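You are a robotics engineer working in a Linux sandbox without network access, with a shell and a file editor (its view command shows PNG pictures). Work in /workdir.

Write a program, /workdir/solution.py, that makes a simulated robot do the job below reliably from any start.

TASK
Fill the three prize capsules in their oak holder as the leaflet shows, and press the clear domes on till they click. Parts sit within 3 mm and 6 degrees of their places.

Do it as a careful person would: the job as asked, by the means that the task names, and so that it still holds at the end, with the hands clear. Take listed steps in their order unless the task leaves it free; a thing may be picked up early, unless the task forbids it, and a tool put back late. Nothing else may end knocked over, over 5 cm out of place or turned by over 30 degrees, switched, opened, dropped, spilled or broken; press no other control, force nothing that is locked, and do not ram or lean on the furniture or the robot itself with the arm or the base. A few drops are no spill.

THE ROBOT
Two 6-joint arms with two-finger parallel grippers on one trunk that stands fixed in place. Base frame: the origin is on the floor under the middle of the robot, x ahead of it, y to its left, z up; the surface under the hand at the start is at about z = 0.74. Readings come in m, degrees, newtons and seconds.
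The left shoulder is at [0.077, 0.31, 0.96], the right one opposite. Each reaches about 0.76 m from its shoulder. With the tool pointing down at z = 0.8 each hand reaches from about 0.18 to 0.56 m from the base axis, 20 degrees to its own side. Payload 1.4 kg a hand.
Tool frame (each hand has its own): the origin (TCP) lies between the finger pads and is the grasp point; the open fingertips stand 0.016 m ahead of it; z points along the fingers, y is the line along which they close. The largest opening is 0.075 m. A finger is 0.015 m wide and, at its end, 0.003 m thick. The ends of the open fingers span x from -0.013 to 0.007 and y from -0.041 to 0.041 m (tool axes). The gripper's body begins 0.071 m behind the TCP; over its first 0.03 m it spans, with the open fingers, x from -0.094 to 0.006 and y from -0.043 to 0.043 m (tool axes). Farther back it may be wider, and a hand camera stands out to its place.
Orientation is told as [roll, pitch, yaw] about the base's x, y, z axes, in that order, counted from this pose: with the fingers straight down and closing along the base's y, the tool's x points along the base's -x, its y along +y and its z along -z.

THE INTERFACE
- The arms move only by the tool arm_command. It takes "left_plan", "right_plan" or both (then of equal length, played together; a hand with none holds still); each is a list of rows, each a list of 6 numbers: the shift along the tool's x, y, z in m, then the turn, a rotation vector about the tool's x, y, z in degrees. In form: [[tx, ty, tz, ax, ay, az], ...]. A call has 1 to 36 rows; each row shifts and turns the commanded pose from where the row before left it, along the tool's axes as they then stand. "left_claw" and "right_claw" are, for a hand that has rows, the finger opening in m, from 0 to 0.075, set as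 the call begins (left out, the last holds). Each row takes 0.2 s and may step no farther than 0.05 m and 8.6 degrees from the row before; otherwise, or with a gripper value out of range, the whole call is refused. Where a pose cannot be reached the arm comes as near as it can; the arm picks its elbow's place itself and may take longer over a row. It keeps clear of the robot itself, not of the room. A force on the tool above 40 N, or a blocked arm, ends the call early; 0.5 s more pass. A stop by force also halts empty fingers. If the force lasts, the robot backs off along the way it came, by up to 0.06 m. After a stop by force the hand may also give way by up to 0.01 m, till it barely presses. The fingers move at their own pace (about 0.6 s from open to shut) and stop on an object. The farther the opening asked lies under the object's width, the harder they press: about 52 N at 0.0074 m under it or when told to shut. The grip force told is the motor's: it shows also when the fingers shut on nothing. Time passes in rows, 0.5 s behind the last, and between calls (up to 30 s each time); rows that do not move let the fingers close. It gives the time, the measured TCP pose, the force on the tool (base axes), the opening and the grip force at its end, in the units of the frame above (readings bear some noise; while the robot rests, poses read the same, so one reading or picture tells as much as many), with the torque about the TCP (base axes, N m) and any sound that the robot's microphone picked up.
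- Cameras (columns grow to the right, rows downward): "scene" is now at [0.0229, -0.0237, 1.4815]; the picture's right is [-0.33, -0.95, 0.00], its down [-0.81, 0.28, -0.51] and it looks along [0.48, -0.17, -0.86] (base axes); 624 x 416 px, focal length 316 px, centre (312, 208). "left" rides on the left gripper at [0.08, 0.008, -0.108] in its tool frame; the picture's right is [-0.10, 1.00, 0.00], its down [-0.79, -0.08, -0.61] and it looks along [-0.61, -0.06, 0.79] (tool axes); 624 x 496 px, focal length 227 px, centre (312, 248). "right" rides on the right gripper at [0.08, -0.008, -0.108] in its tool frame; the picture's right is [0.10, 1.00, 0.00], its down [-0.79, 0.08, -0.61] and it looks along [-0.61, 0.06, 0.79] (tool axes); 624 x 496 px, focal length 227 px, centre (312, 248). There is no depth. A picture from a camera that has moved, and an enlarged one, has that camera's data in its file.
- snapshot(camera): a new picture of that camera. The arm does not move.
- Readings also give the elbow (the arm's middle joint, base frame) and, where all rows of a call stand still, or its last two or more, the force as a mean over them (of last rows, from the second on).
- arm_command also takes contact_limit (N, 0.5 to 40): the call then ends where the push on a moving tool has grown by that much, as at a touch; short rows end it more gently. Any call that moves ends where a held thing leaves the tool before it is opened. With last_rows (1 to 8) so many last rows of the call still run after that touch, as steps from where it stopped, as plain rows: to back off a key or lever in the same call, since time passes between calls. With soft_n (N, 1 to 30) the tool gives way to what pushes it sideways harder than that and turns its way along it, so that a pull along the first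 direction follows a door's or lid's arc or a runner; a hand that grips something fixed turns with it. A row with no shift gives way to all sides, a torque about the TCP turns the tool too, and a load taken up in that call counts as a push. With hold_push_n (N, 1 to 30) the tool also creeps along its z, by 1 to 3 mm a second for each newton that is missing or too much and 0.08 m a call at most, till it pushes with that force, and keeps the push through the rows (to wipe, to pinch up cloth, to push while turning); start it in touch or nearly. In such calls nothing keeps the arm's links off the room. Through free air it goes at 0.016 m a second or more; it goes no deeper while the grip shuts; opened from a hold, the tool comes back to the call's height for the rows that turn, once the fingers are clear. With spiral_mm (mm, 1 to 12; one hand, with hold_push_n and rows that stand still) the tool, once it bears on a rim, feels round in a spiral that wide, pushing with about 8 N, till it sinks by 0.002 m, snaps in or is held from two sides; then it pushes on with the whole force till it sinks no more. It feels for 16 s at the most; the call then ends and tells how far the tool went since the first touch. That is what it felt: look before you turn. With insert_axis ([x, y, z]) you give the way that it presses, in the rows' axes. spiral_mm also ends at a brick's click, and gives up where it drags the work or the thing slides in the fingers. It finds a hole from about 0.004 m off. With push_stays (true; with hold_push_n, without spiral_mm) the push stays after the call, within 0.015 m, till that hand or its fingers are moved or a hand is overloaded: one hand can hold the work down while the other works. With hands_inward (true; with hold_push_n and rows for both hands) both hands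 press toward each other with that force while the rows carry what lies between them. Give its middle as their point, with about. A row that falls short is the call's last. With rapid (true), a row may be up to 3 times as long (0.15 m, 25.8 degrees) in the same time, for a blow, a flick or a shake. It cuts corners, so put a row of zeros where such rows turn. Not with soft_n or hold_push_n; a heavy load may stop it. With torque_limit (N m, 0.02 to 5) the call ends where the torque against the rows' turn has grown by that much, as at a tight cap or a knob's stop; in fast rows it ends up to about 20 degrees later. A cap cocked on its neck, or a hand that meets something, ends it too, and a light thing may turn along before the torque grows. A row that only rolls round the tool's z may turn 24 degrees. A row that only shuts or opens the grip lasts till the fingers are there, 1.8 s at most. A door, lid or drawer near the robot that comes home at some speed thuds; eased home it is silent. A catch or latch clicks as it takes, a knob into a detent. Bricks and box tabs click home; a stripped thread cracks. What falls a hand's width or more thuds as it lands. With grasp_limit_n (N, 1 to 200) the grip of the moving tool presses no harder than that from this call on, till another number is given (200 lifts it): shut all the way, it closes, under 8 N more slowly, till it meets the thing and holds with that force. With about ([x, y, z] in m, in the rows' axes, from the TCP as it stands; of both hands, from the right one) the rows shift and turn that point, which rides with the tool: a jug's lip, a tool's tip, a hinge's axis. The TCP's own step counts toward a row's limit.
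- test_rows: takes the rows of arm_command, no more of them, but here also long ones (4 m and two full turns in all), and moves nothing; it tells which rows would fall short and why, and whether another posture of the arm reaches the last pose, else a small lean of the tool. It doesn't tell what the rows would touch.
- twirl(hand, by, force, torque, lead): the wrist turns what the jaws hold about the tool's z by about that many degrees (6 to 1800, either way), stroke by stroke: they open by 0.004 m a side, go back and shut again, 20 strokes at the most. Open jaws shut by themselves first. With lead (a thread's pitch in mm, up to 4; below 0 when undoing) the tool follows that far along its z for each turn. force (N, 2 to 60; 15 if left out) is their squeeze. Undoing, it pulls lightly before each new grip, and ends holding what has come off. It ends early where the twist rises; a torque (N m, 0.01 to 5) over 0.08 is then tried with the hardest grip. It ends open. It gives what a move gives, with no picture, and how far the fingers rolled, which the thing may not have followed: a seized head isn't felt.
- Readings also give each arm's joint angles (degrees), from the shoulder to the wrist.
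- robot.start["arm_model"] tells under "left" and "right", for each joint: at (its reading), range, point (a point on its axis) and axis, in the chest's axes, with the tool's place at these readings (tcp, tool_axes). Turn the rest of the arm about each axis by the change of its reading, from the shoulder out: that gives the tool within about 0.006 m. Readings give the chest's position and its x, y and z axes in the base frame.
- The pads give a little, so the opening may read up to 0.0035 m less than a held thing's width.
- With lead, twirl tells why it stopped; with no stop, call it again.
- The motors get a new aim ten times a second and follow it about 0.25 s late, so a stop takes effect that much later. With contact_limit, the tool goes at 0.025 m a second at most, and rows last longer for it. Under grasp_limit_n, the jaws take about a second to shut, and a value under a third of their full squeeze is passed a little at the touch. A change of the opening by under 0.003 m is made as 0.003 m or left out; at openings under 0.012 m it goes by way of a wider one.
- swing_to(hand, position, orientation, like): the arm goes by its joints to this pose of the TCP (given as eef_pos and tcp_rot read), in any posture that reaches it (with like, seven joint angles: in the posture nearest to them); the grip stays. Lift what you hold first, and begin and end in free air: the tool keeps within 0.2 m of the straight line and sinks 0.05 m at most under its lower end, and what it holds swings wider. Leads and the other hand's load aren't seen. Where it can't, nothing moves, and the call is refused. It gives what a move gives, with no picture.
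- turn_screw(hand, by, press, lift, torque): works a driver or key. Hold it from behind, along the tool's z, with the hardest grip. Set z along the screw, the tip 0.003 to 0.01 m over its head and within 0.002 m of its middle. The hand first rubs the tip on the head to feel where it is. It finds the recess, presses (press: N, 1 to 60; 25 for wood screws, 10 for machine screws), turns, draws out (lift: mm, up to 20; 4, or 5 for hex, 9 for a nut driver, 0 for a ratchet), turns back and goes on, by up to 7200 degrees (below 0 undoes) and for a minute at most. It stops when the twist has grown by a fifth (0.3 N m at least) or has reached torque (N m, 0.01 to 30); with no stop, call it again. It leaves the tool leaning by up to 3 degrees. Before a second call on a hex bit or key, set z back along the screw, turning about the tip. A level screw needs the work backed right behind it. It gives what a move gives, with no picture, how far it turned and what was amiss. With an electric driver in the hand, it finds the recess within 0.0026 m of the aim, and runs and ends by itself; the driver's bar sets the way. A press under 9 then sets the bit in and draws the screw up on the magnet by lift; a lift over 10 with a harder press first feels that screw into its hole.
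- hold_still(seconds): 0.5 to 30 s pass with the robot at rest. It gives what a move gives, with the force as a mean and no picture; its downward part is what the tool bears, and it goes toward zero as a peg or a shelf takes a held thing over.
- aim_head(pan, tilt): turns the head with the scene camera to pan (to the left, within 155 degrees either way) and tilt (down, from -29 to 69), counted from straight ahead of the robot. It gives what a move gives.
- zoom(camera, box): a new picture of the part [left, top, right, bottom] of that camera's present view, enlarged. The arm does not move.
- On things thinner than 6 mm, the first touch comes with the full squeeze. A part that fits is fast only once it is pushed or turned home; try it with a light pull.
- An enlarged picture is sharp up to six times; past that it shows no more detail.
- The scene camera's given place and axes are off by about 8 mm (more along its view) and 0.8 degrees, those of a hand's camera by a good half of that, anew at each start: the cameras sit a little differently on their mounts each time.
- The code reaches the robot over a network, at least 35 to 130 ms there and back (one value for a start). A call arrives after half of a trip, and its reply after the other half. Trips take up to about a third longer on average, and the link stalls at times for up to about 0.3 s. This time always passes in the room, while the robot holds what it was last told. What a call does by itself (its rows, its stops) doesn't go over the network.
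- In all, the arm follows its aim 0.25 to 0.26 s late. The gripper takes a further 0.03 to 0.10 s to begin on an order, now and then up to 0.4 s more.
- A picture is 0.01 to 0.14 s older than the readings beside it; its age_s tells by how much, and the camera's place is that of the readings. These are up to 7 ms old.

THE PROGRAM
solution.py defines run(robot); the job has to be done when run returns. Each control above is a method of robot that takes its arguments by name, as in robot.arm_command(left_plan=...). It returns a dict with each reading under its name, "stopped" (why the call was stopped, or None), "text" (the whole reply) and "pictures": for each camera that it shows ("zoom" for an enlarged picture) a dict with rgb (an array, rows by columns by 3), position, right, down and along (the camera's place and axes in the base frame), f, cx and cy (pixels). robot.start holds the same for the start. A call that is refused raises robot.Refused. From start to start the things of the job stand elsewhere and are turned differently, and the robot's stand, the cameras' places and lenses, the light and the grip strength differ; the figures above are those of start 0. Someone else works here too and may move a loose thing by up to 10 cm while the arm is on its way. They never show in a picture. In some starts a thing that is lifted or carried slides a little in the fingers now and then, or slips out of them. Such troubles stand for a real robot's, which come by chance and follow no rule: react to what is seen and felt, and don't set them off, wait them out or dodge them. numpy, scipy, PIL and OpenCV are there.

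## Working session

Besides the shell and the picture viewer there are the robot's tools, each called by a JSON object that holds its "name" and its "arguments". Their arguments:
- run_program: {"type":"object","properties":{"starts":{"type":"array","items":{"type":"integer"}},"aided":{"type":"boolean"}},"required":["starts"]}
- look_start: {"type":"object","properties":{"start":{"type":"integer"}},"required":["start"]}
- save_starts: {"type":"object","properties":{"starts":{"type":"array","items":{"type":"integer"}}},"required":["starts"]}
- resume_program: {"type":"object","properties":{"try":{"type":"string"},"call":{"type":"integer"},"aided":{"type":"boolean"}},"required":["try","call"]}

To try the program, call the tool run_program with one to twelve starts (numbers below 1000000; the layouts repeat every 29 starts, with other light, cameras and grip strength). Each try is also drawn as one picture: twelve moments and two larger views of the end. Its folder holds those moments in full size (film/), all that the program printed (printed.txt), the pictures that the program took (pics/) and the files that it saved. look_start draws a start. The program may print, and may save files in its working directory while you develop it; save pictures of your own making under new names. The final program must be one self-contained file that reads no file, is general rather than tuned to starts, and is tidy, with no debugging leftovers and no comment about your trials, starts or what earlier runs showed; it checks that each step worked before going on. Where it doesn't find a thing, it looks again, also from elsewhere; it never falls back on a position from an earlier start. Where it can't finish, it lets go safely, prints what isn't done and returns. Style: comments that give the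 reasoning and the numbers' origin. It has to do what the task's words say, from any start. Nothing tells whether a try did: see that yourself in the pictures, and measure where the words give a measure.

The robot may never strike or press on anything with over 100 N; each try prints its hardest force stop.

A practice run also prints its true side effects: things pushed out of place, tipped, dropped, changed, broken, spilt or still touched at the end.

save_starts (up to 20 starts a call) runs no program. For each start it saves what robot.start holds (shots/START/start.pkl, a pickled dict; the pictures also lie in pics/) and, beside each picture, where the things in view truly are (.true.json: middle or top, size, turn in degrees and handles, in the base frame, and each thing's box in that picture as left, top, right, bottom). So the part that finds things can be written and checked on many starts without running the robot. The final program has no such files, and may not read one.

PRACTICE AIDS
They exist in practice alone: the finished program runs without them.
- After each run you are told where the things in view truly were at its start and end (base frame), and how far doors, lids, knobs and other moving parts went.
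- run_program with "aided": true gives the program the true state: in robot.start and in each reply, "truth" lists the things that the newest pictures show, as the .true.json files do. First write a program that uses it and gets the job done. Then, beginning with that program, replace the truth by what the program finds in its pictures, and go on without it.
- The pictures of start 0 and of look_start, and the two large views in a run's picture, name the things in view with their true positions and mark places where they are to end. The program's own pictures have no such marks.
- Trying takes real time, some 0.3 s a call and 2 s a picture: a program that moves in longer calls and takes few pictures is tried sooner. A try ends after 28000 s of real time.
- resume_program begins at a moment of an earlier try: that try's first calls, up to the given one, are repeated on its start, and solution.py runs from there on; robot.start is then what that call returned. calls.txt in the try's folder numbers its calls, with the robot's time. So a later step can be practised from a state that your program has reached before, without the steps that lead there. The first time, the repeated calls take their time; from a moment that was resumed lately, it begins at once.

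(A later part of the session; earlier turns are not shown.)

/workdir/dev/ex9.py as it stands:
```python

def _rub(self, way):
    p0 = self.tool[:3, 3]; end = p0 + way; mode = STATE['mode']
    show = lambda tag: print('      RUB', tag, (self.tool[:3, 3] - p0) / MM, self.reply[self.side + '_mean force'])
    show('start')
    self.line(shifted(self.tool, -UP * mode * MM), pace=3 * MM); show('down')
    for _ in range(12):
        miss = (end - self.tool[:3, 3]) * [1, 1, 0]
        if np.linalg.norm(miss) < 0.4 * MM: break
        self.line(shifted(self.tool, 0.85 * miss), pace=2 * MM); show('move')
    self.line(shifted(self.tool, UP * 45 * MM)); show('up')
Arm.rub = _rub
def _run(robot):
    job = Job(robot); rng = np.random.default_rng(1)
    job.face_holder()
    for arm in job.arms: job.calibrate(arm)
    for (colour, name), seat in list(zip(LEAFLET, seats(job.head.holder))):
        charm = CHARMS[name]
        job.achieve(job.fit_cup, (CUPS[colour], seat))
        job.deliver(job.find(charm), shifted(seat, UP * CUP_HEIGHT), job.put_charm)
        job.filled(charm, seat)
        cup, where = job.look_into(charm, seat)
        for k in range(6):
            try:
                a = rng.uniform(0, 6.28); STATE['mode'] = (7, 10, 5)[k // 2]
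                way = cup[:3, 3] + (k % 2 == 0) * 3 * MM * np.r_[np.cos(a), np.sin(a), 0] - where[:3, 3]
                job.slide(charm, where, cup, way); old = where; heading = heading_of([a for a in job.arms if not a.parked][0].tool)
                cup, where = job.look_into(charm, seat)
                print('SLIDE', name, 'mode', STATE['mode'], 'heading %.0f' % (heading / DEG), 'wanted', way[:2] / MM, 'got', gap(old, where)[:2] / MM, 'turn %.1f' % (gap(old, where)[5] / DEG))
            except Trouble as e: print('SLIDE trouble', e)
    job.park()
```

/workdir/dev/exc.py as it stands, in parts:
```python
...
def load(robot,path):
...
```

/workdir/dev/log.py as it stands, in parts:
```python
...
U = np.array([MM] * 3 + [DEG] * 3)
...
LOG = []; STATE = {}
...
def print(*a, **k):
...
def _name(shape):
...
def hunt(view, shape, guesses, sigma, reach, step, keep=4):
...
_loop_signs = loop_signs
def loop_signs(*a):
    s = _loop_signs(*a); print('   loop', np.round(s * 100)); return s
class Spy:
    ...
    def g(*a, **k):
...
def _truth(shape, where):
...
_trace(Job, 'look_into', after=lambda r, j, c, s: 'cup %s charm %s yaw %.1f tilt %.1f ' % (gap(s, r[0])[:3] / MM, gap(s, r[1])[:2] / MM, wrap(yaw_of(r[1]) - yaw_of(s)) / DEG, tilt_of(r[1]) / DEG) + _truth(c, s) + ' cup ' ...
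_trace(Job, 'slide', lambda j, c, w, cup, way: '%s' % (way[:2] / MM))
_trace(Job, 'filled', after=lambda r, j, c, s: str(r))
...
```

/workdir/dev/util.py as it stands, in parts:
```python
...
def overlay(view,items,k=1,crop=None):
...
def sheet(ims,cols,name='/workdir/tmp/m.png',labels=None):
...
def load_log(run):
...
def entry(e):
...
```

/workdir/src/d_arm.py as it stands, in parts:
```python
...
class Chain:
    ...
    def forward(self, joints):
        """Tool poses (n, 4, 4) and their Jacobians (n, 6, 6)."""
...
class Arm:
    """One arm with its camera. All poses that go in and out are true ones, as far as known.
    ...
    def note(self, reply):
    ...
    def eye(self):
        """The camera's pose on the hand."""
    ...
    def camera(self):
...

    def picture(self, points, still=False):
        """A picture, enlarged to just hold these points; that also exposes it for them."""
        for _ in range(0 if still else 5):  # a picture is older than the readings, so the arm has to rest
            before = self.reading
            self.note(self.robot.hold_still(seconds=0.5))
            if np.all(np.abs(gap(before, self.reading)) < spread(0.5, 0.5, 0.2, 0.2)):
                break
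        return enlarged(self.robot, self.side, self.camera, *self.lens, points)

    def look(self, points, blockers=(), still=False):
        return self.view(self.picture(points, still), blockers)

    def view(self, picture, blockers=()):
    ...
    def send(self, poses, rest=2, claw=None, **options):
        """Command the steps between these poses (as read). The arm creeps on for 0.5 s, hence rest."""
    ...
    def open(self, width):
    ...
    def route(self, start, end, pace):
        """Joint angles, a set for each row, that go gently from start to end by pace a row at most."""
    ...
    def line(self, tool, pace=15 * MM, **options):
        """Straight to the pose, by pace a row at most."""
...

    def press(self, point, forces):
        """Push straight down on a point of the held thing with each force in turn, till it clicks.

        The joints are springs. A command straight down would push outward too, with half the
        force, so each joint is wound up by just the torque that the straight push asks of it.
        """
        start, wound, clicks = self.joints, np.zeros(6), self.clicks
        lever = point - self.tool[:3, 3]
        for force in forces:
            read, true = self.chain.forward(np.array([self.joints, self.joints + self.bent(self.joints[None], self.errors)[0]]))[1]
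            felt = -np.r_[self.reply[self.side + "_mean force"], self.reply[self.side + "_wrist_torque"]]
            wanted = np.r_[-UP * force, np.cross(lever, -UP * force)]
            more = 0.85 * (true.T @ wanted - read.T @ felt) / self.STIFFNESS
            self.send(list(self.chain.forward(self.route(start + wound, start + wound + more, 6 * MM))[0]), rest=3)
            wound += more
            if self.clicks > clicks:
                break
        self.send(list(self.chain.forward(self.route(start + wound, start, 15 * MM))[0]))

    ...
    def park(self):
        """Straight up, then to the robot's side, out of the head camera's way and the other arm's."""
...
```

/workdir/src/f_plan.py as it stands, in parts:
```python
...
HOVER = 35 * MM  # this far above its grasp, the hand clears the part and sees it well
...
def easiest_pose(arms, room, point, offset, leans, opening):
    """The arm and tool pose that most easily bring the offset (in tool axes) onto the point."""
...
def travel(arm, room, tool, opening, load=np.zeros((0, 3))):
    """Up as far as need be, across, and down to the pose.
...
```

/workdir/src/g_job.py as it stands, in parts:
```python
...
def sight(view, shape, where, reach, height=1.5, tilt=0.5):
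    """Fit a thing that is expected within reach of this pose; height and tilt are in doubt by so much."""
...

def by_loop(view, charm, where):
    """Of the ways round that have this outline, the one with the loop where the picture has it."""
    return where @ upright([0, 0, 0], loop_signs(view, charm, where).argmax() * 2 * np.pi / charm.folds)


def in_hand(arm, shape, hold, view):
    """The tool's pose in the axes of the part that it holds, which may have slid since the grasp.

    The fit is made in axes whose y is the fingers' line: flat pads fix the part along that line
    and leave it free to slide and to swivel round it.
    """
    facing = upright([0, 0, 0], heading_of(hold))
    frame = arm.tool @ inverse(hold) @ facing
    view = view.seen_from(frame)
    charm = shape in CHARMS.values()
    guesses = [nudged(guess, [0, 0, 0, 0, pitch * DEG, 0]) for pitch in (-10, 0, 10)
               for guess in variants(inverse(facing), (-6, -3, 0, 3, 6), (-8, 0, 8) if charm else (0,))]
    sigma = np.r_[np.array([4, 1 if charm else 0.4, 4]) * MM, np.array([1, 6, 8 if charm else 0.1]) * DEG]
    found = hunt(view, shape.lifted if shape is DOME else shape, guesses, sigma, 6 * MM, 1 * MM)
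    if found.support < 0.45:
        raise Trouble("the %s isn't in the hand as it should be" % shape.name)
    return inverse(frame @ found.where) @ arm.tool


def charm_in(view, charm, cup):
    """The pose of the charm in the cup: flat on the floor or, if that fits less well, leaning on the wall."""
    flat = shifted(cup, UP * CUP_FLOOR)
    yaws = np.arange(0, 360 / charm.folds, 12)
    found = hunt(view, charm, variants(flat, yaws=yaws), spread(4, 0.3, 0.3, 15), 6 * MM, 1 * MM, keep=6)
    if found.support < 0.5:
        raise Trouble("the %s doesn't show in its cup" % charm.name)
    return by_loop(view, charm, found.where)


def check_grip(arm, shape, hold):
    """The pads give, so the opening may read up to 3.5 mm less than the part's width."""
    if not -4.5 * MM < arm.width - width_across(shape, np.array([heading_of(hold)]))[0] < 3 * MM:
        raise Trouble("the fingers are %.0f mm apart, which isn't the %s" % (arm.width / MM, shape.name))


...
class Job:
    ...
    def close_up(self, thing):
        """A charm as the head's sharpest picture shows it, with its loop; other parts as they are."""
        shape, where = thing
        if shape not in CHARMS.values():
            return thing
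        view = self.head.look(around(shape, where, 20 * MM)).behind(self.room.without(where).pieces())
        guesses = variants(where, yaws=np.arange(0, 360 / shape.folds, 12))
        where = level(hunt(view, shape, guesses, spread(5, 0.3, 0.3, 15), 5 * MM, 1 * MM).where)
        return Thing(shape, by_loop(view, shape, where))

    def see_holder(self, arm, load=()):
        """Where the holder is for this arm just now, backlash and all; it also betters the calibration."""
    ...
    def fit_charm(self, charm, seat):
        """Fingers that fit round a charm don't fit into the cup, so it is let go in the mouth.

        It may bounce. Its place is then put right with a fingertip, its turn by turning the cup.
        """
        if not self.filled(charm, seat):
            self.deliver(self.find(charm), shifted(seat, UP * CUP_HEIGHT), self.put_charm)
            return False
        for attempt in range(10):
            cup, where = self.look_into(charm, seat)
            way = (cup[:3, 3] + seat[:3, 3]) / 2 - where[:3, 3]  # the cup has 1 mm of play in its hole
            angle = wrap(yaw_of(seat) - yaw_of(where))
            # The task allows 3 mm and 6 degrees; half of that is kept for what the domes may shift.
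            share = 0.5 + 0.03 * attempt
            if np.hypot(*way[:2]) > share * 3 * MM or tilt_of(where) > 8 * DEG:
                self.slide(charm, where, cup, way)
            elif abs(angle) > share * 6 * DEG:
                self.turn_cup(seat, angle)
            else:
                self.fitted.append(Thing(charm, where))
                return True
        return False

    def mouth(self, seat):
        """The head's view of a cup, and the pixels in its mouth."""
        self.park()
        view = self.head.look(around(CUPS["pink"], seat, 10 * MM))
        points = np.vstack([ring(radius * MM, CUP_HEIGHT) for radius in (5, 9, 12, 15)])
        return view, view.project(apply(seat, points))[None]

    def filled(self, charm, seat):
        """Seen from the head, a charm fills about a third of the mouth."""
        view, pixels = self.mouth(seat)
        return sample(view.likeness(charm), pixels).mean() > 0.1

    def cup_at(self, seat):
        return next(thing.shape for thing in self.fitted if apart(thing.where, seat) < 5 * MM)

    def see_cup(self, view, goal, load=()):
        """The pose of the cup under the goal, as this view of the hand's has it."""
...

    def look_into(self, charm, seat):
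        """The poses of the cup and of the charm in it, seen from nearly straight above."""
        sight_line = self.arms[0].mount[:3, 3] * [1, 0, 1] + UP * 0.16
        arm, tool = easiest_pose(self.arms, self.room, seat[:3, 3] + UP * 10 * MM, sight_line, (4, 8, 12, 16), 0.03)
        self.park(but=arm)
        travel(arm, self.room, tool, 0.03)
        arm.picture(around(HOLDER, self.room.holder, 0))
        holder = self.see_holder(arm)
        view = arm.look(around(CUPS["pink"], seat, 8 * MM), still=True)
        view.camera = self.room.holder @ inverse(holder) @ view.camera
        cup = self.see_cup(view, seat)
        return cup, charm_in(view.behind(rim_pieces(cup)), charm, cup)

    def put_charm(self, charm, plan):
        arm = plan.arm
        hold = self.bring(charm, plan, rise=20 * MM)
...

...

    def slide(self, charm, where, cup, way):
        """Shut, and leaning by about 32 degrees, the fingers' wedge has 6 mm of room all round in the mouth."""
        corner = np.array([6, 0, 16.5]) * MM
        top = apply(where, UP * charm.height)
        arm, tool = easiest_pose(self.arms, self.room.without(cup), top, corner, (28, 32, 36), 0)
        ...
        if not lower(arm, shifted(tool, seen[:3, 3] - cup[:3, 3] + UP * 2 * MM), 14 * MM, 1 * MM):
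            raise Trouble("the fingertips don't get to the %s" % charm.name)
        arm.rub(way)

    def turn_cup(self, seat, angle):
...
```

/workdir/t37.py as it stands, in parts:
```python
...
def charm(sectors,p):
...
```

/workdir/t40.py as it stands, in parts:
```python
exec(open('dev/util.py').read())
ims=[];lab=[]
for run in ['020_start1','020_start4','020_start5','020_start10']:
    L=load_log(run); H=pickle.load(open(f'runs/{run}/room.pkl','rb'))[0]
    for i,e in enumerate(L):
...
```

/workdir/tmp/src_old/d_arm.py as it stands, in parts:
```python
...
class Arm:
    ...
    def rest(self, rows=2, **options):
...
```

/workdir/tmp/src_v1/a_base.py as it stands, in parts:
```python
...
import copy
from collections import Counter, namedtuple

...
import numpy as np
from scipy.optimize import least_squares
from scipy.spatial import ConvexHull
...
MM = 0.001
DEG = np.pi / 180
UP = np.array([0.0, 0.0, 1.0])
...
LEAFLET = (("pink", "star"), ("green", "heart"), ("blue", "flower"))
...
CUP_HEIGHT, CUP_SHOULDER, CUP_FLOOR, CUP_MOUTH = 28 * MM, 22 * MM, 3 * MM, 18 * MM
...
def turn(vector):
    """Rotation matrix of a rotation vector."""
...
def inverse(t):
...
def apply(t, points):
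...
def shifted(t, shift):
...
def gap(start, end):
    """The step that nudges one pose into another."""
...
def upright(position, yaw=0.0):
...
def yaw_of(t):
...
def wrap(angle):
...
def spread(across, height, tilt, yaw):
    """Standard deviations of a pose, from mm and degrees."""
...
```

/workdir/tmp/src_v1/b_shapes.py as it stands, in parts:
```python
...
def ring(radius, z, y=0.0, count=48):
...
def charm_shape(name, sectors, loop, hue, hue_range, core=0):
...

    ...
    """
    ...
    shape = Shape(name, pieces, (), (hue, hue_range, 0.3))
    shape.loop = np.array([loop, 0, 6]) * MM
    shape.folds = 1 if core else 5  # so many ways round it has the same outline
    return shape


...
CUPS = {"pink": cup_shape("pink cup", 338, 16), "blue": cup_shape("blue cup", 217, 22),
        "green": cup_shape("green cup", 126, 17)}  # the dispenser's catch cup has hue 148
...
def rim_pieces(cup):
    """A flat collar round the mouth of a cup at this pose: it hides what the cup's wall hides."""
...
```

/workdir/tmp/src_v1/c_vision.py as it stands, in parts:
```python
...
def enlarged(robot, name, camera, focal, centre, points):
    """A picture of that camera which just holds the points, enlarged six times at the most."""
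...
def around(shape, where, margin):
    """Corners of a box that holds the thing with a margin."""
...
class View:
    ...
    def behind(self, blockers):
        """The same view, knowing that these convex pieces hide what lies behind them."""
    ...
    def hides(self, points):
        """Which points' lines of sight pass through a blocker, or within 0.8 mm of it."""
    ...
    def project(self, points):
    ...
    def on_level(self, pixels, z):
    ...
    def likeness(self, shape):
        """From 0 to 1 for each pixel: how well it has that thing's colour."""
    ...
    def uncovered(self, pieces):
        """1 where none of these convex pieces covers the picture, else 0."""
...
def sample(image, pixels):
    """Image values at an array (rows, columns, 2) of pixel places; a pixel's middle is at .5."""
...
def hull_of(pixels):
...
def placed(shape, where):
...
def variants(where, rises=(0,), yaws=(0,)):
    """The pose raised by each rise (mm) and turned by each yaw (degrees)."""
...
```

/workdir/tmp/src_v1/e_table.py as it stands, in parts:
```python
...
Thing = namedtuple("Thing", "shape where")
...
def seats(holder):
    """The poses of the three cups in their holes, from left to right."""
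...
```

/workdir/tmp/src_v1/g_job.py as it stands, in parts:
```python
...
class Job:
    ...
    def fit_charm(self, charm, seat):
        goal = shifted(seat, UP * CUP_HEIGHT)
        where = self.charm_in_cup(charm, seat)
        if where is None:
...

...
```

View /workdir/tmp/m.png

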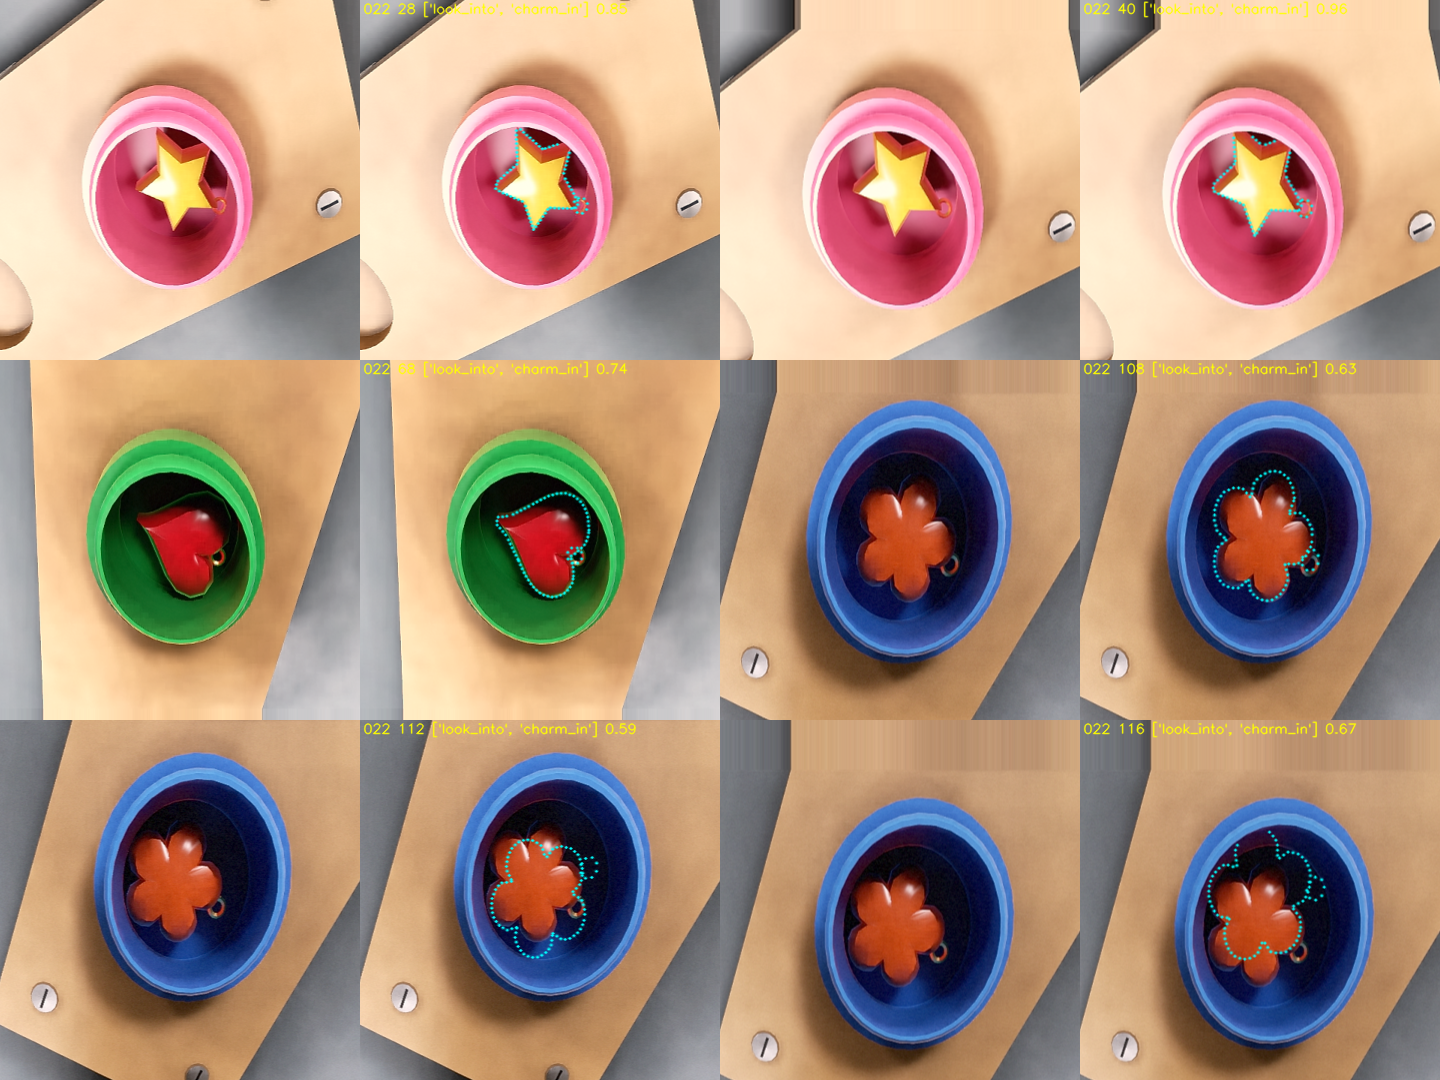

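```bash
cd /workdir && cat > t41.py <<'E'
exec(open('dev/util.py').read())
D=[]
for run in ['020_start1','020_start4','020_start5','020_start10','022_start1']:
    L=load_log(run); H=pickle.load(open(f'runs/{run}/room.pkl','rb'))[0]
    for i,e in enumerate(L):
        if not e['who'].endswith(('charm_in_cup','charm_in')): continue
        v,sh,f=entry(e); k=[c for _,c in LEAFLET].index(sh.name); seat=seats(H)[k]; cup=CUPS[LEAFLET[k][0]].seated
        near=lambda n:[t for t in e['truth'] if n in t['name'] and np.linalg.norm(np.array(t['centre'][:2])-seat[:2,3])<.03]
        if not near(sh.name): continue
        t=near(sh.name)[0]; tc=near('cup')[0]
        c=sight(v.behind([]),cup,seat,3*MM,height=.1 if run<'021' else .7,tilt=.1)
        bb=apply(upright([0,0,0],(t['yaw']+90)*DEG),(sh.points.min(0)+sh.points.max(0))/2)[:2]
        true=np.array(t['centre'][:2])-bb-tc['centre'][:2]
        D.append(dict(e=dict(e,blockers=rim_pieces(c.where)),id=f'{run[:3]}_{run[9:]}#{i}',cup=c.where,true=upright(c.where[:3,3]+np.r_[true,CUP_FLOOR],yaw_of(H)+(t['yaw']+90)*DEG),tilt=t['tilt'],head=run<'021'))
pickle.dump(D,open('tmp/incup.pkl','wb'))
ims=[];lab=[]
for d in D:
    if d['id'] in('020_5#49','020_10#69','020_5#59','020_10#65','020_5#71','020_10#53'):
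        v,sh,f=entry(d['e']); g=hunt(v,sh,d['e']['guesses'],d['e']['sigma'],d['e']['reach'],d['e']['step'],6); c=(d['cup'][:3,3]+UP*.015,300)
        lk=copy.copy(v); lk.rgb=np.dstack([v.likeness(sh)*255]*3)
        ims+=[overlay(v,[(sh,g.where)],3,c),overlay(lk,[(sh,g.where)],3,c)]; lab+=[d['id'],'']
sheet(ims,4,labels=lab)
E
python3 t41.py
```

```text
(no output)
```

View /workdir/tmp/m.png

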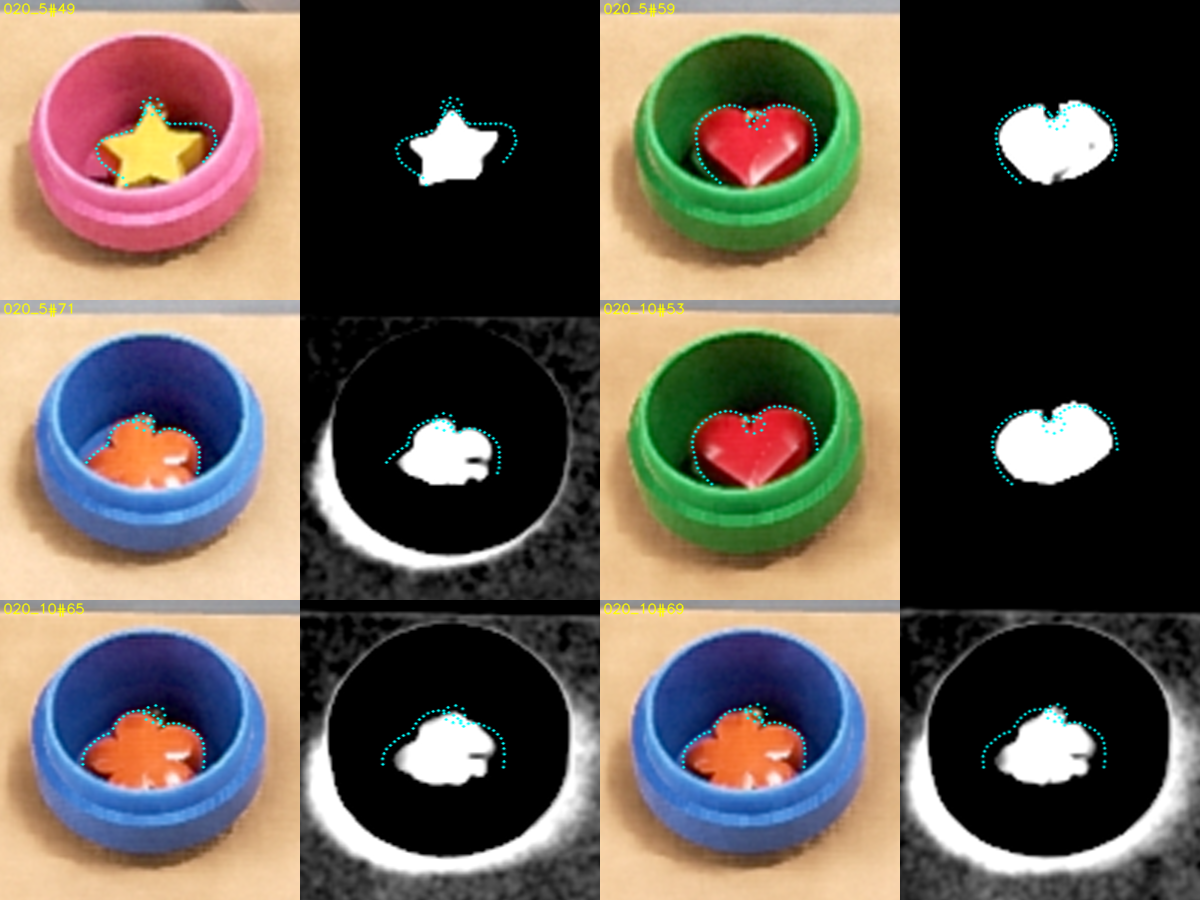

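```bash
cd /workdir && cat > t42.py <<'E'
exec(open('dev/util.py').read())
D=pickle.load(open('tmp/incup.pkl','rb'))
def charm_in(view,charm,cupshape,cup,K=.87,Z=11,lo=.25,hi=.65):
    step=.15*MM; n=130
    ticks=np.arange(-n,n+1)*step
    plane=apply(cup,np.dstack([*np.meshgrid(ticks,ticks),np.full((2*n+1,)*2,CUP_FLOOR+Z*MM)]))
    pixels=view.project(plane)
    seen=np.linalg.norm(view.on_level(pixels,cup[2,3]+CUP_HEIGHT)[...,:2]-cup[:2,3],axis=2)<CUP_MOUTH-1*MM
    own,other=(np.cos(np.radians(s.colour[0]-np.array([0,120,240]))) for s in (charm,cupshape))
    strength=sample(view.rgb,pixels)@np.float32(own-other)
    top=np.percentile(strength[seen],90)
    share=np.clip((strength/top-lo)/(hi-lo),0,1)
    votes=np.float32((2*share-1)*seen)
    m=90; best=[]
    outl=[p[np.isclose(p[:,2],3.6*MM),:2] for p in charm.pieces]; core=np.array([2*MM*(charm.folds==1),0])
    for yaw in np.arange(0,360/charm.folds,1):
        t=np.zeros((2*m+1,)*2,np.uint8); R=turn(UP*yaw*DEG)[:2,:2]
        for o in outl: cv2.fillConvexPoly(t,np.int32(hull_of((((o-core)*K+core)@R.T/step+m)*16)),1,shift=4)
        r=cv2.matchTemplate(votes,cv2.GaussianBlur(np.float32(t),(0,0),2),cv2.TM_CCORR); _,s,_,at=cv2.minMaxLoc(r)
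        best.append((s/(share*seen).sum(),yaw,(np.array(at)-(n-m))*step))
    s,yaw,xy=max(best,key=lambda b:b[0])
    return cup@upright([*xy,CUP_FLOOR],yaw*DEG),s,np.dstack([share*seen*255]*3)
if __name__=='__main__':
  V=[entry(d['e']) for d in D]
  for K,Z,lo,hi in [(.87,11,.25,.65),(.87,11.5,.1,.9),(.92,11,.05,.45),(.845,11.7,.4,.8)]:
    E={}
    for d,(v,sh,f) in zip(D,V):
        cs=CUPS[[a for a,b in LEAFLET if b==sh.name][0]]
        w,s,im=charm_in(v,sh,cs,d['cup'],K,Z,lo,hi); g=gap(d['true'],w)
        E.setdefault((d['head'],sh.name,d['tilt']),[]).append(np.r_[g[:2]/MM,wrap(g[5]*sh.folds)/sh.folds/DEG,s])
    print(K,Z,lo,hi)
    for k,e in E.items(): e=np.array(e); print('  ',k,len(e),'mean',e.mean(0),'sd',e.std(0),'maxyaw %.1f mins %.2f'%(np.abs(e[:,2]).max(),e[:,3].min()))
E
python3 t42.py | sed -E 's/ +/ /g'
```

```text
0.87 11 0.25 0.65
 (True, 'star', 0) 8 mean [-0.02 -0.25 0.25 0.87] sd [0.38 0.29 0.43 0.02] maxyaw 1.0 mins 0.85
 (True, 'heart', 0) 6 mean [ 0.03 -0.16 0. 0.85] sd [0.34 0.71 1.29 0.02] maxyaw 2.0 mins 0.81
 (True, 'flower', 0) 15 mean [ 0.16 -0.32 0.8 0.86] sd [0.49 0.44 1.17 0.02] maxyaw 3.0 mins 0.81
 (True, 'heart', 38) 2 mean [ 5.22 2.98 -119.5 0.77] sd [0.08 0.57 1.5 0.02] maxyaw 121.0 mins 0.76
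 (False, 'star', 0) 7 mean [ 0.2 -0.31 -0.14 0.67] sd [0.38 0.34 0.64 0.02] maxyaw 1.0 mins 0.63
 (False, 'heart', 0) 7 mean [ 1.1 0.5 -37.29 0.79] sd [ 1.52 0.5 57.7 0. ] maxyaw 129.0 mins 0.78
 (False, 'flower', 0) 7 mean [-0.02 -0.2 -0.14 0.84] sd [0.35 0.54 0.35 0.02] maxyaw 1.0 mins 0.79
0.87 11.5 0.1 0.9
 (True, 'star', 0) 8 mean [-0.34 -0.34 0.38 0.82] sd [0.41 0.29 0.48 0.02] maxyaw 1.0 mins 0.81
 (True, 'heart', 0) 6 mean [-0.3 -0.23 0.17 0.77] sd [0.38 0.71 1.34 0.02] maxyaw 2.0 mins 0.74
 (True, 'flower', 0) 15 mean [-0.25 -0.3 0.87 0.8 ] sd [0.49 0.42 0.96 0.02] maxyaw 3.0 mins 0.76
 (True, 'heart', 38) 2 mean [ 3.57 1.48 -48.5 0.73] sd [ 1.58 0.78 66.5 0.02] maxyaw 115.0 mins 0.71
 (False, 'star', 0) 7 mean [ 0.07 -0.24 -0.14 0.65] sd [0.38 0.38 0.64 0.02] maxyaw 1.0 mins 0.61
 (False, 'heart', 0) 7 mean [-0.02 0.41 -0.86 0.74] sd [0.44 0.37 0.99 0.01] maxyaw 2.0 mins 0.73
 (False, 'flower', 0) 7 mean [-0.11 -0.15 -0.43 0.78] sd [0.33 0.53 0.49 0.02] maxyaw 1.0 mins 0.73
0.92 11 0.05 0.45
 (True, 'star', 0) 8 mean [-0.11 -0.31 0.13 0.86] sd [0.38 0.31 0.93 0.02] maxyaw 1.0 mins 0.83
 (True, 'heart', 0) 6 mean [-0.25 -0.28 -0.33 0.86] sd [0.42 0.63 0.94 0.01] maxyaw 2.0 mins 0.84
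 (True, 'flower', 0) 15 mean [ 0.02 -0.44 0.67 0.89] sd [0.52 0.44 0.79 0.01] maxyaw 2.0 mins 0.87
 (True, 'heart', 38) 2 mean [ 1.47 0.2 16. 0.79] sd [0.37 0.05 3. 0.01] maxyaw 19.0 mins 0.78
 (False, 'star', 0) 7 mean [ 0.07 -0.26 -0.14 0.73] sd [0.4 0.34 0.64 0.02] maxyaw 1.0 mins 0.70
 (False, 'heart', 0) 7 mean [ 1.69 0.83 -55.43 0.8 ] sd [ 1.81 0.61 63.73 0.01] maxyaw 130.0 mins 0.78
 (False, 'flower', 0) 7 mean [-0.06 -0.05 -0.57 0.85] sd [0.36 0.54 0.49 0.02] maxyaw 1.0 mins 0.82
0.845 11.7 0.4 0.8
 (True, 'star', 0) 8 mean [-0.41 -0.36 0.25 0.86] sd [0.43 0.27 0.43 0.01] maxyaw 1.0 mins 0.84
 (True, 'heart', 0) 6 mean [-0.25 -0.1 -0.5 0.82] sd [0.37 0.83 1.5 0.03] maxyaw 2.0 mins 0.78
 (True, 'flower', 0) 15 mean [-0.3 -0.24 1.07 0.81] sd [0.51 0.39 0.85 0.02] maxyaw 3.0 mins 0.76
 (True, 'heart', 38) 2 mean [ 3.35 1.7 -51. 0.76] sd [ 1.65 0.7 65. 0.01] maxyaw 116.0 mins 0.74
 (False, 'star', 0) 7 mean [ 0.07 -0.22 0.14 0.64] sd [0.38 0.37 0.35 0.02] maxyaw 1.0 mins 0.60
 (False, 'heart', 0) 7 mean [-0.1 0.47 -1.14 0.77] sd [0.39 0.32 1.13 0.01] maxyaw 2.0 mins 0.76
 (False, 'flower', 0) 7 mean [-0.13 -0.2 -0.43 0.8 ] sd [0.3 0.54 0.49 0.03] maxyaw 1.0 mins 0.73
```

```bash
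cd /workdir && python3 - <<'E'
s=open('src/b_shapes.py').read()
s=s.replace('''    shape.loop = np.array([loop, 0, 6]) * MM
''','''    shape.face = [(sector * 0.87 + [core, 0]) * MM for sector in sectors]  # the lit top
    shape.loop = np.array([loop, 0, 6]) * MM
''')
open('src/b_shapes.py','w').write(s)

s=open('src/c_vision.py').read()
old=s[s.index('def loop_signs'):]
new='''def loop_signs(view, charm, poses):
    """For each of these poses of a charm, what its loop's place says for it (below 0: against).

    The loop is a shiny ring of 2 mm radius: fine, strong detail just outside the outline.
    A place that is out of sight counts neither way.
    """
    scale = view.scale(poses[0][:3, 3])
    grey = cv2.GaussianBlur(view.tone.mean(2), (0, 0), 0.1 * MM * scale)
    detail = np.abs(grey - cv2.medianBlur(np.uint8(grey * 15), 2 * int(MM * scale) + 1) / np.float32(15))
    margin = 2 * int(0.5 * MM * scale + 1) + 1
    disc = charm.loop + np.vstack([ring(radius * MM, 0) for radius in (1, 1.5, 2, 2.5)])
    signs = []
    for where in poses:
        free = cv2.erode(view.uncovered(placed(charm, where)), np.ones((margin, margin)))
        points = apply(where, disc)
        pixels = view.project(points)[None]
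        signs.append(np.mean((sample(detail, pixels)[0] - 0.15) * sample(free, pixels)[0] * ~view.hides(points)))
    return np.array(signs)


def charm_in(view, charm, cup):
    """The pose of the charm on the floor of this cup (a Thing).

    In there its sides are too dark for edges, so its lit top is matched as an area, in the
    picture redrawn as if seen from straight above. The loop decides between like ways round.
    """
    cell, half, reach = 0.15 * MM, 130, 40  # the last two in cells
    ticks = np.arange(-half, half + 1) * cell
    plane = np.dstack([*np.meshgrid(ticks, ticks), np.full((len(ticks),) * 2, CUP_FLOOR + 11.2 * MM)])
    pixels = view.project(apply(cup.where, plane))
    at_rim = view.on_level(pixels, cup.where[2, 3] + CUP_HEIGHT) - cup.where[:3, 3]
    in_sight = np.hypot(at_rim[..., 0], at_rim[..., 1]) < CUP_MOUTH - 1 * MM
    own, other = (np.cos((shape.colour[0] - np.array([0, 120, 240])) * DEG) for shape in (charm, cup.shape))
    tint = sample(view.rgb, pixels) @ (own - other)  # above 0 for the charm's colour, below for the cup's
    share = np.clip((tint / max(np.percentile(tint[in_sight], 90), 1) - 0.1) / 0.8, 0, 1) * in_sight
    votes, scores, poses = np.float32(2 * share - in_sight), [], []
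    for yaw in np.arange(0, 360 // charm.folds) * DEG:
        face = np.zeros((2 * (half - reach) + 1,) * 2, np.uint8)
        for sector in charm.face:
            corners = sector @ turn(UP * yaw)[:2, :2].T / cell + half - reach
            cv2.fillConvexPoly(face, np.int32(hull_of(corners) * 16), 1, shift=4)
        match = cv2.matchTemplate(votes, cv2.GaussianBlur(np.float32(face), (0, 0), 2), cv2.TM_CCORR)
        _, score, _, place = cv2.minMaxLoc(match)
        scores.append(score / max(share.sum(), 1))
        poses.append(cup.where @ upright([*(np.array(place) - reach) * cell, CUP_FLOOR], yaw))
    scores = np.array(scores)
    best = np.flatnonzero(scores >= maximum_filter1d(scores, 61, mode="wrap"))
    ways = [(scores[k], way) for k in best for way in ways_round(charm, poses[k])]
    signs = loop_signs(view.behind(rim_pieces(cup.where)), charm, [way for _, way in ways])
    return ways[np.argmax([score for score, _ in ways] + 0.5 * signs)][1]


def ways_round(charm, where):
    """The poses in which a charm has the same outline as in this one."""
    return variants(where, yaws=np.arange(charm.folds) * 360 / charm.folds)


'''
s=s.replace(old,new)
open('src/c_vision.py','w').write(s)
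s=open('src/a_base.py').read()
s=s.replace("from collections import Counter, namedtuple","from collections import namedtuple").replace("from scipy.optimize","from scipy.ndimage import maximum_filter1d\nfrom scipy.optimize")
open('src/a_base.py','w').write(s)

s=open('src/d_arm.py').read()
old=s[s.index('    def rub'):s.index('    def press')]
new='''    def nod(self, rise):
        """Raise the tool with the shoulder alone.

        Along a straight line the elbow breaks loose first and drags the tool sideways.
        """
        lever = self.chain.forward(self.joints[None])[1][0, 2, 1]
        end = self.joints + np.eye(6)[1] * rise / lever
        self.send(list(self.chain.forward(self.route(self.joints, end, 8 * MM))[0]))

    def rub(self, way):
        """From just above a thing, press on it with some 2 N, slide it that way and leave it."""
        self.nod(-7 * MM)
        end = self.tool[:3, 3] + way
        for _ in range(12):
            miss = (end - self.tool[:3, 3]) * [1, 1, 0]
            if np.linalg.norm(miss) < 0.4 * MM:
                break
            self.line(shifted(self.tool, 0.85 * miss), pace=2 * MM)
        self.nod(16 * MM)
        self.line(shifted(self.tool, UP * HOVER))

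'''
s=s.replace(old,new)
open('src/d_arm.py','w').write(s)

s=open('src/g_job.py').read()
a=s.index('def by_loop'); b=s.index('def in_hand'); s=s[:a]+s[b:]
a=s.index('def charm_in('); b=s.index('def check_grip'); s=s[:a]+s[b:]
s=s.replace('''        return Thing(shape, by_loop(view, shape, where))
''','''        ways = ways_round(shape, where)
        return Thing(shape, ways[loop_signs(view, shape, ways).argmax()])
''')
old=s[s.index('        for attempt in range(10):'):s.index('    def mouth(')]
new='''        for attempt in range(10):
            # The task allows 3 mm and 6 degrees; about half is kept for what the dome may shift.
            share = 0.5 + 0.03 * attempt
            # A charm that leans on the wall may look well placed from one side, but not from two.
            for view_into in (self.mouth_view, self.top_view):
                view = view_into(seat)
                cup = Thing(self.cup_at(seat), self.see_cup(view, seat))
                where = charm_in(view, charm, cup)
                way = (cup.where[:3, 3] + seat[:3, 3]) / 2 - where[:3, 3]  # the cup has 1 mm of play
                if np.hypot(*way[:2]) > share * 3 * MM:
                    self.slide(Thing(charm, where), cup.where, way)
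                    break
            else:
                angle = wrap(yaw_of(seat) - yaw_of(where))
                if abs(angle) < share * 6 * DEG:
                    self.fitted.append(Thing(charm, where))
                    return True
                self.turn_cup(seat, angle)
        return False

'''
s=s.replace(old,new)
old=s[s.index('    def mouth('):s.index('    def cup_at')]
new='''    def mouth_view(self, seat):
        self.park()
        return self.head.look(around(CUPS["pink"], seat, 10 * MM))

    def top_view(self, seat):
        """A hand's view into the cup from nearly straight above, squared up by the holder."""
        sight_line = self.arms[0].mount[:3, 3] * [1, 0, 1] + UP * 0.16
        arm, tool = easiest_pose(self.arms, self.room, seat[:3, 3] + UP * 10 * MM, sight_line, (4, 8, 12, 16), 0.03)
        travel(arm, self.room, tool, 0.03)
        arm.rest()
        holder = self.see_holder(arm)
        view = arm.look(around(CUPS["pink"], seat, 8 * MM), still=True)
        view.camera = self.room.holder @ inverse(holder) @ view.camera
        return view

    def filled(self, charm, seat):
        """Seen from the head, a charm fills about a third of the mouth."""
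        view = self.mouth_view(seat)
        return sample(view.likeness(charm), in_mouth(view, seat)).mean() > 0.1

'''
s=s.replace(old,new)
a=s.index('    def look_into'); b=s.index('    def put_charm'); s=s[:a]+s[b:]
s=s.replace('''        view, pixels = self.mouth(seat)
        return np.median(sample(view.chroma, pixels)) < 0.33''','''        view = self.mouth_view(seat)
        return np.median(sample(view.chroma, in_mouth(view, seat))) < 0.33''')
s=s.replace('''def check_grip(''','''def in_mouth(view, seat):
    """Pixels all over the mouth of the cup in this hole."""
    return view.project(apply(seat, np.vstack([ring(radius * MM, CUP_HEIGHT) for radius in (5, 9, 12, 15)])))[None]


def check_grip(''')
s=s.replace('def slide(self, charm, where, cup, way):','def slide(self, charm, cup, way):').replace('top = apply(where, UP * charm.height)','top = apply(charm.where, UP * charm.shape.height)').replace('''get to the %s" % charm.name)
        arm.rub''','''get to the %s" % charm.shape.name)
        arm.rub''')
open('src/g_job.py','w').write(s)

s=open('src/d_arm.py').read()
old=s[s.index('    def picture(self, points, still=False):'):s.index('    def look(')]
new='''    def rest(self):
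        """Wait till the arm is still: a picture is older than the readings beside it."""
        for _ in range(5):
            before = self.reading
            self.note(self.robot.hold_still(seconds=0.5))
            if np.all(np.abs(gap(before, self.reading)) < spread(0.5, 0.5, 0.2, 0.2)):
                break

    def picture(self, points, still=False):
        """A picture, enlarged to just hold these points; that also exposes it for them."""
        if not still:
            self.rest()
        return enlarged(self.robot, self.side, self.camera, *self.lens, points)

'''
s=s.replace(old,new)
open('src/d_arm.py','w').write(s)

s=open('dev/log.py').read()
import re
s=re.sub(r"_trace\(Job, 'look_into'.*\n","""_charm_in = charm_in
def charm_in(view, c, cup):
    r = _charm_in(view, c, cup); s = cup.where; pic = dict(view.picture); pic['rgb'] = cv2.imencode('.png', np.uint8(pic['rgb']))[1]
    print('   [%d] charm_in %s: rel cup %s yaw %.1f ' % (len(LOG), 'head' if view.camera[2, 3] > 1.2 else 'hand', gap(s, r)[:2] / MM, wrap(yaw_of(r) - yaw_of(s)) / DEG) + _truth(c, s) + ' cup ' + _truth(CUPS['pink'], s)[6:29])
    LOG.append(dict(who='x/charm_in', shape=_name(c), pic=pic, camera=view.camera, gains=view.gains, blockers=[], cup=s, fit=(r, 0, 0, 0), truth=STATE.get('truth'), call=STATE['calls']))
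    return r
""",s)
s=s.replace("lambda j, c, w, cup, way:","lambda j, c, cup, way:")
open('dev/log.py','w').write(s)
E
cat > t43.py <<'E'
exec(open('dev/util.py').read())
D=pickle.load(open('tmp/incup.pkl','rb')); _l=loop_signs
def loop_signs(*a):
    global S; S=_l(*a); return S
for d in D:
    v,sh,f=entry(d['e']); t=time.time()
    w=charm_in(v.behind([]),sh,Thing(CUPS[[a for a,b in LEAFLET if b==sh.name][0]],d['cup'])); g=gap(d['true'],w)
    print(d['id'],sh.name,g[[0,1,5]]/U[[0,1,5]],np.round(S*100),'%.1f'%(time.time()-t))
E
python3 t43.py | sed -E 's/ +/ /g; s/\. / /g'
python3 - <<'E'
s=open('/workdir/dev/ex9.py').read()
a=s.index('def _rub'); b=s.index('def _run')
s='''
def _rub(self, way):
    p0 = self.tool[:3, 3]; mode = STATE['mode']
    show = lambda tag: print('      RUB', tag, (self.tool[:3, 3] - p0) / MM, self.reply[self.side + '_mean force'])
    self.nod(-mode * MM); show('down'); end = self.tool[:3, 3] + way
    for _ in range(12):
        miss = (end - self.tool[:3, 3]) * [1, 1, 0]
        if np.linalg.norm(miss) < 0.4 * MM: break
        self.line(shifted(self.tool, 0.85 * miss), pace=2 * MM); show('move')
    self.nod((9 + mode) * MM); show('up')
    self.line(shifted(self.tool, UP * HOVER))
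Arm.rub = _rub
def look_into(job, charm, seat):
    view = job.mouth_view(seat); cup = Thing(job.cup_at(seat), job.see_cup(view, seat)); return cup.where, charm_in(view, charm, cup)
'''+s[b:].replace('job.look_into(','look_into(job, ').replace('job.slide(charm, where,','job.slide(Thing(charm, where),').replace('(7, 10, 5)','(7, 9, 5)')
open('/workdir/dev/ex9.py','w').write(s)
E
dev/build.sh dev/log.py dev/ex9.py
```

```text
020_1#54 star [0.11 0.04 0 ] [ 6 -2 0 0 -5.] 0.2
020_1#56 star [ 0.01 -0.75 -0 ] [ 6 -5 0 0 -1.] 0.2
020_1#64 heart [-0.1 0.49 -1 ] [1 0 1.] 0.9
020_1#66 heart [-0.35 0.34 -1 ] [0 0 1.] 0.9
020_1#74 flower [ 0.11 -0.68 0 ] [ 6 -1 0 0 -6.] 0.2
020_1#76 flower [-0.85 0.32 -0 ] [ 5 -1 0 0 -6.] 0.2
020_4#43 star [-0.38 -0.39 1 ] [-1 0 0 0 21.] 0.2
020_4#45 star [0.25 0.12 1 ] [ 9 -5 0 0 0.] 0.2
020_4#53 heart [ 2.15 0.7 18 ] [0 1 0.] 0.8
020_4#55 heart [ 5.3 2.25 -115 ] [1 0 0.] 0.8
020_4#63 flower [ 0.19 -0.98 -0 ] [ 2 -0 0 0 -6.] 0.2
020_4#65 flower [ 0.38 -0.44 -0 ] [-1 3 0 0 44.] 0.2
020_4#67 flower [ -0.12 0.12 -144 ] [-1 1 0 0 -5.] 0.2
020_5#49 star [-0.85 -0.22 -0 ] [ 6 -3 0 0 -1.] 0.2
020_5#51 star [ 0.15 -0.43 0 ] [ 5 -5 0 0 -0.] 0.2
020_5#59 heart [0.14 0.55 0 ] [0 0 0.] 0.9
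020_5#67 flower [-0.26 -0.67 2 ] [ 1 -0 0 0 -8.] 0.2
020_5#69 flower [ 1.12 -0.67 2 ] [ 0 -1 0 0 -8.] 0.2
020_5#71 flower [ 0.15 -0.67 3 ] [ 1 -0 0 0 -5.] 0.2
020_5#73 flower [ 0.18 -0.37 146 ] [-1 -1 0 0 -5.] 0.2
020_10#43 star [ 0.18 -0.46 -0 ] [ 3 -5 0 0 -1.] 0.2
020_10#45 star [-0.66 -0.05 -0 ] [10 -5 0 0 -1.] 0.2
020_10#53 heart [ 0.23 -0.88 1 ] [0 0 0.] 0.9
020_10#55 heart [-0.61 -0.14 1 ] [1 0 0.] 0.8
020_10#57 heart [ 0.54 -1.29 2 ] [0 0 0.] 0.9
020_10#65 flower [-0.45 0.35 1 ] [-2 0 0 -3 1.] 0.2
020_10#67 flower [-0.53 0.05 -0 ] [ 3 -2 0 0 -5.] 0.2
020_10#69 flower [ 0.69 0.2 -0 ] [-1 0 0 -3 5.] 0.2
020_10#71 flower [-0.54 -0.1 2 ] [ 3 -1 0 0 -7.] 0.2
020_10#73 flower [ -0.33 -0.95 145 ] [-0 -3 0 0 -4.] 0.2
020_10#75 flower [-0.52 -0.1 1 ] [ 0 -0 0 0 -4.] 0.2
022_1#28 star [ 0.63 -0.51 -0 ] [ 7 0 -1 -5 -4.] 0.2
022_1#32 star [0.19 0.09 0 ] [17 0 0 -2 -7.] 0.2
022_1#36 star [-0.16 -0.5 0 ] [ 9 -0 0 -0 -5.] 0.2
022_1#40 star [-0.22 0.34 1 ] [15 0 0 -4 -7.] 0.2
022_1#44 star [-0.4 -0.63 -1 ] [16 0 0 -4 -7.] 0.2
022_1#48 star [ 0.6 -0.63 0 ] [15 0 0 -3 -7.] 0.2
022_1#52 star [ 0.57 -0.15 -1 ] [19 -3 -6 -4 -5.] 0.2
022_1#68 heart [-0.71 0.15 -2 ] [-3 5 36.] 0.9
022_1#72 heart [ 0.39 0.59 -2 ] [-3 5 33.] 0.9
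022_1#76 heart [-0.31 0.59 -1 ] [-3 1 21.] 0.9
022_1#80 heart [ 0.23 -0.23 1 ] [-3 2 29.] 0.9
022_1#84 heart [-0.21 0.59 -1 ] [-3 2 30.] 0.9
022_1#88 heart [ 0.69 -0.16 -1 ] [-1 1 33.] 0.9
022_1#92 heart [-0.21 0.59 -1 ] [ 2 2 26.] 0.8
022_1#108 flower [-0.5 -0.68 -1 ] [52 -1 -3 -5 -4.] 0.2
022_1#112 flower [ 0.22 -0.2 -0 ] [47 -4 -5 3 -2.] 0.2
022_1#116 flower [ 0.07 0.25 -0 ] [50 -5 -4 6 -4.] 0.2
022_1#120 flower [ 0.35 0.9 -1 ] [43 -4 -5 -3 -2.] 0.2
022_1#124 flower [ 0.33 -0.4 0 ] [41 -4 -5 -2 -0.] 0.2
022_1#128 flower [-0.35 -0.49 0 ] [45 3 -4 -5 -5.] 0.2
022_1#132 flower [-0.55 -0.6 0 ] [43 -4 -5 -4 -5.] 0.2
```

{"name": "run_program", "arguments": {"starts": [2], "aided": true}}

```text
start 2: the program crashed; ended at 70 s after 33 calls; force stops 0; side effects: none; picture: runs/023_start2/film.png
truly, at the start (base frame, m): capsule cup middle [0.48, 0.258, 0.754], turned -154.0 degrees; puffy star charm middle [0.542, 0.088, 0.746], turned -23.0 degrees; capsule cup middle [0.425, 0.371, 0.754], turned -136.0 degrees; puffy heart charm middle [0.375, 0.146, 0.746], turned 9.0 degrees; capsule cup middle [0.64, 0.144, 0.754], turned -78.0 degrees; puffy flower charm middle [0.385, -0.111, 0.746], turned -123.0 degrees; capsule dome middle [0.542, -0.018, 0.754], turned -100.0 degrees; capsule dome middle [0.375, -0.225, 0.754], turned 42.0 degrees; capsule dome middle [0.519, -0.107, 0.754], turned -122.0 degrees; dispenser tube middle [0.505, 0.445, 0.781], turned -90.0 degrees; gumball bead middle [0.425, 0.495, 0.764], turned -90.0 degrees; puffy butterfly charm middle [0.551, 0.04, 0.746], turned -78.0 degrees; gumball bead middle [0.425, 0.545, 0.764], turned -90.0 degrees; bead rest middle [0.425, 0.545, 0.747], turned -90.0 degrees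; dispenser lid middle [0.505, 0.52, 0.746], turned -90.0 degrees; gumball bead middle [0.425, 0.595, 0.764], turned -90.0 degrees
truly, at the end (base frame, m): capsule cup middle [0.48, 0.258, 0.754], turned -154.0 degrees; puffy star charm middle [0.542, 0.088, 0.746], turned -23.0 degrees; capsule cup middle [0.425, 0.371, 0.754], turned -136.0 degrees; puffy heart charm middle [0.375, 0.146, 0.746], turned 9.0 degrees; capsule cup middle [0.64, 0.144, 0.754], turned -78.0 degrees; puffy flower charm middle [0.385, -0.111, 0.746], turned -123.0 degrees; capsule dome middle [0.542, -0.018, 0.754], turned -100.0 degrees; capsule dome middle [0.375, -0.225, 0.754], turned 42.0 degrees; capsule dome middle [0.519, -0.107, 0.754], turned -122.0 degrees; puffy butterfly charm middle [0.551, 0.04, 0.746], turned -78.0 degrees; gumball bead middle [0.425, 0.545, 0.764], turned -90.0 degrees; gumball bead middle [0.425, 0.495, 0.764], turned -90.0 degrees; gumball bead middle [0.425, 0.595, 0.764], turned -90.0 degrees; bead rest middle [0.425, 0.545, 0.747], turned -90.0 degrees; dispenser tube middle [0.505, 0.445, 0.781], turned -90.0 degrees; dispenser lid middle [0.505, 0.52, 0.746], turned -90.0 degrees
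END calls 33 t 70.3 cpu 14
Traceback (most recent call last):
  File "solution.py", line 1906, in run
    try: _run(Spy(robot))
         ~~~~^^^^^^^^^^^^
  File "solution.py", line 1926, in _run
    for arm in job.arms: job.calibrate(arm)
                         ~~~~~~~~~~~~~^^^^^
  File "solution.py", line 1576, in calibrate
    arm.calibrate(self.room)
    ~~~~~~~~~~~~~^^^^^^^^^^^
  File "solution.py", line 935, in calibrate
    self.sweep(tool, claw=0.075)
    ~~~~~~~~~~^^^^^^^^^^^^^^^^^^
  File "solution.py", line 835, in sweep
    self.send(list(self.chain.forward(self.route(self.joints, self.reach([tool])[0], pace))[0]), **options)
                                                              ~~~~~~~~~~^^^^^^^^
  File "solution.py", line 830, in reach
    raise Trouble("the %s arm doesn't reach" % self.side)
<run_path>.Trouble: the right arm doesn't reach
```

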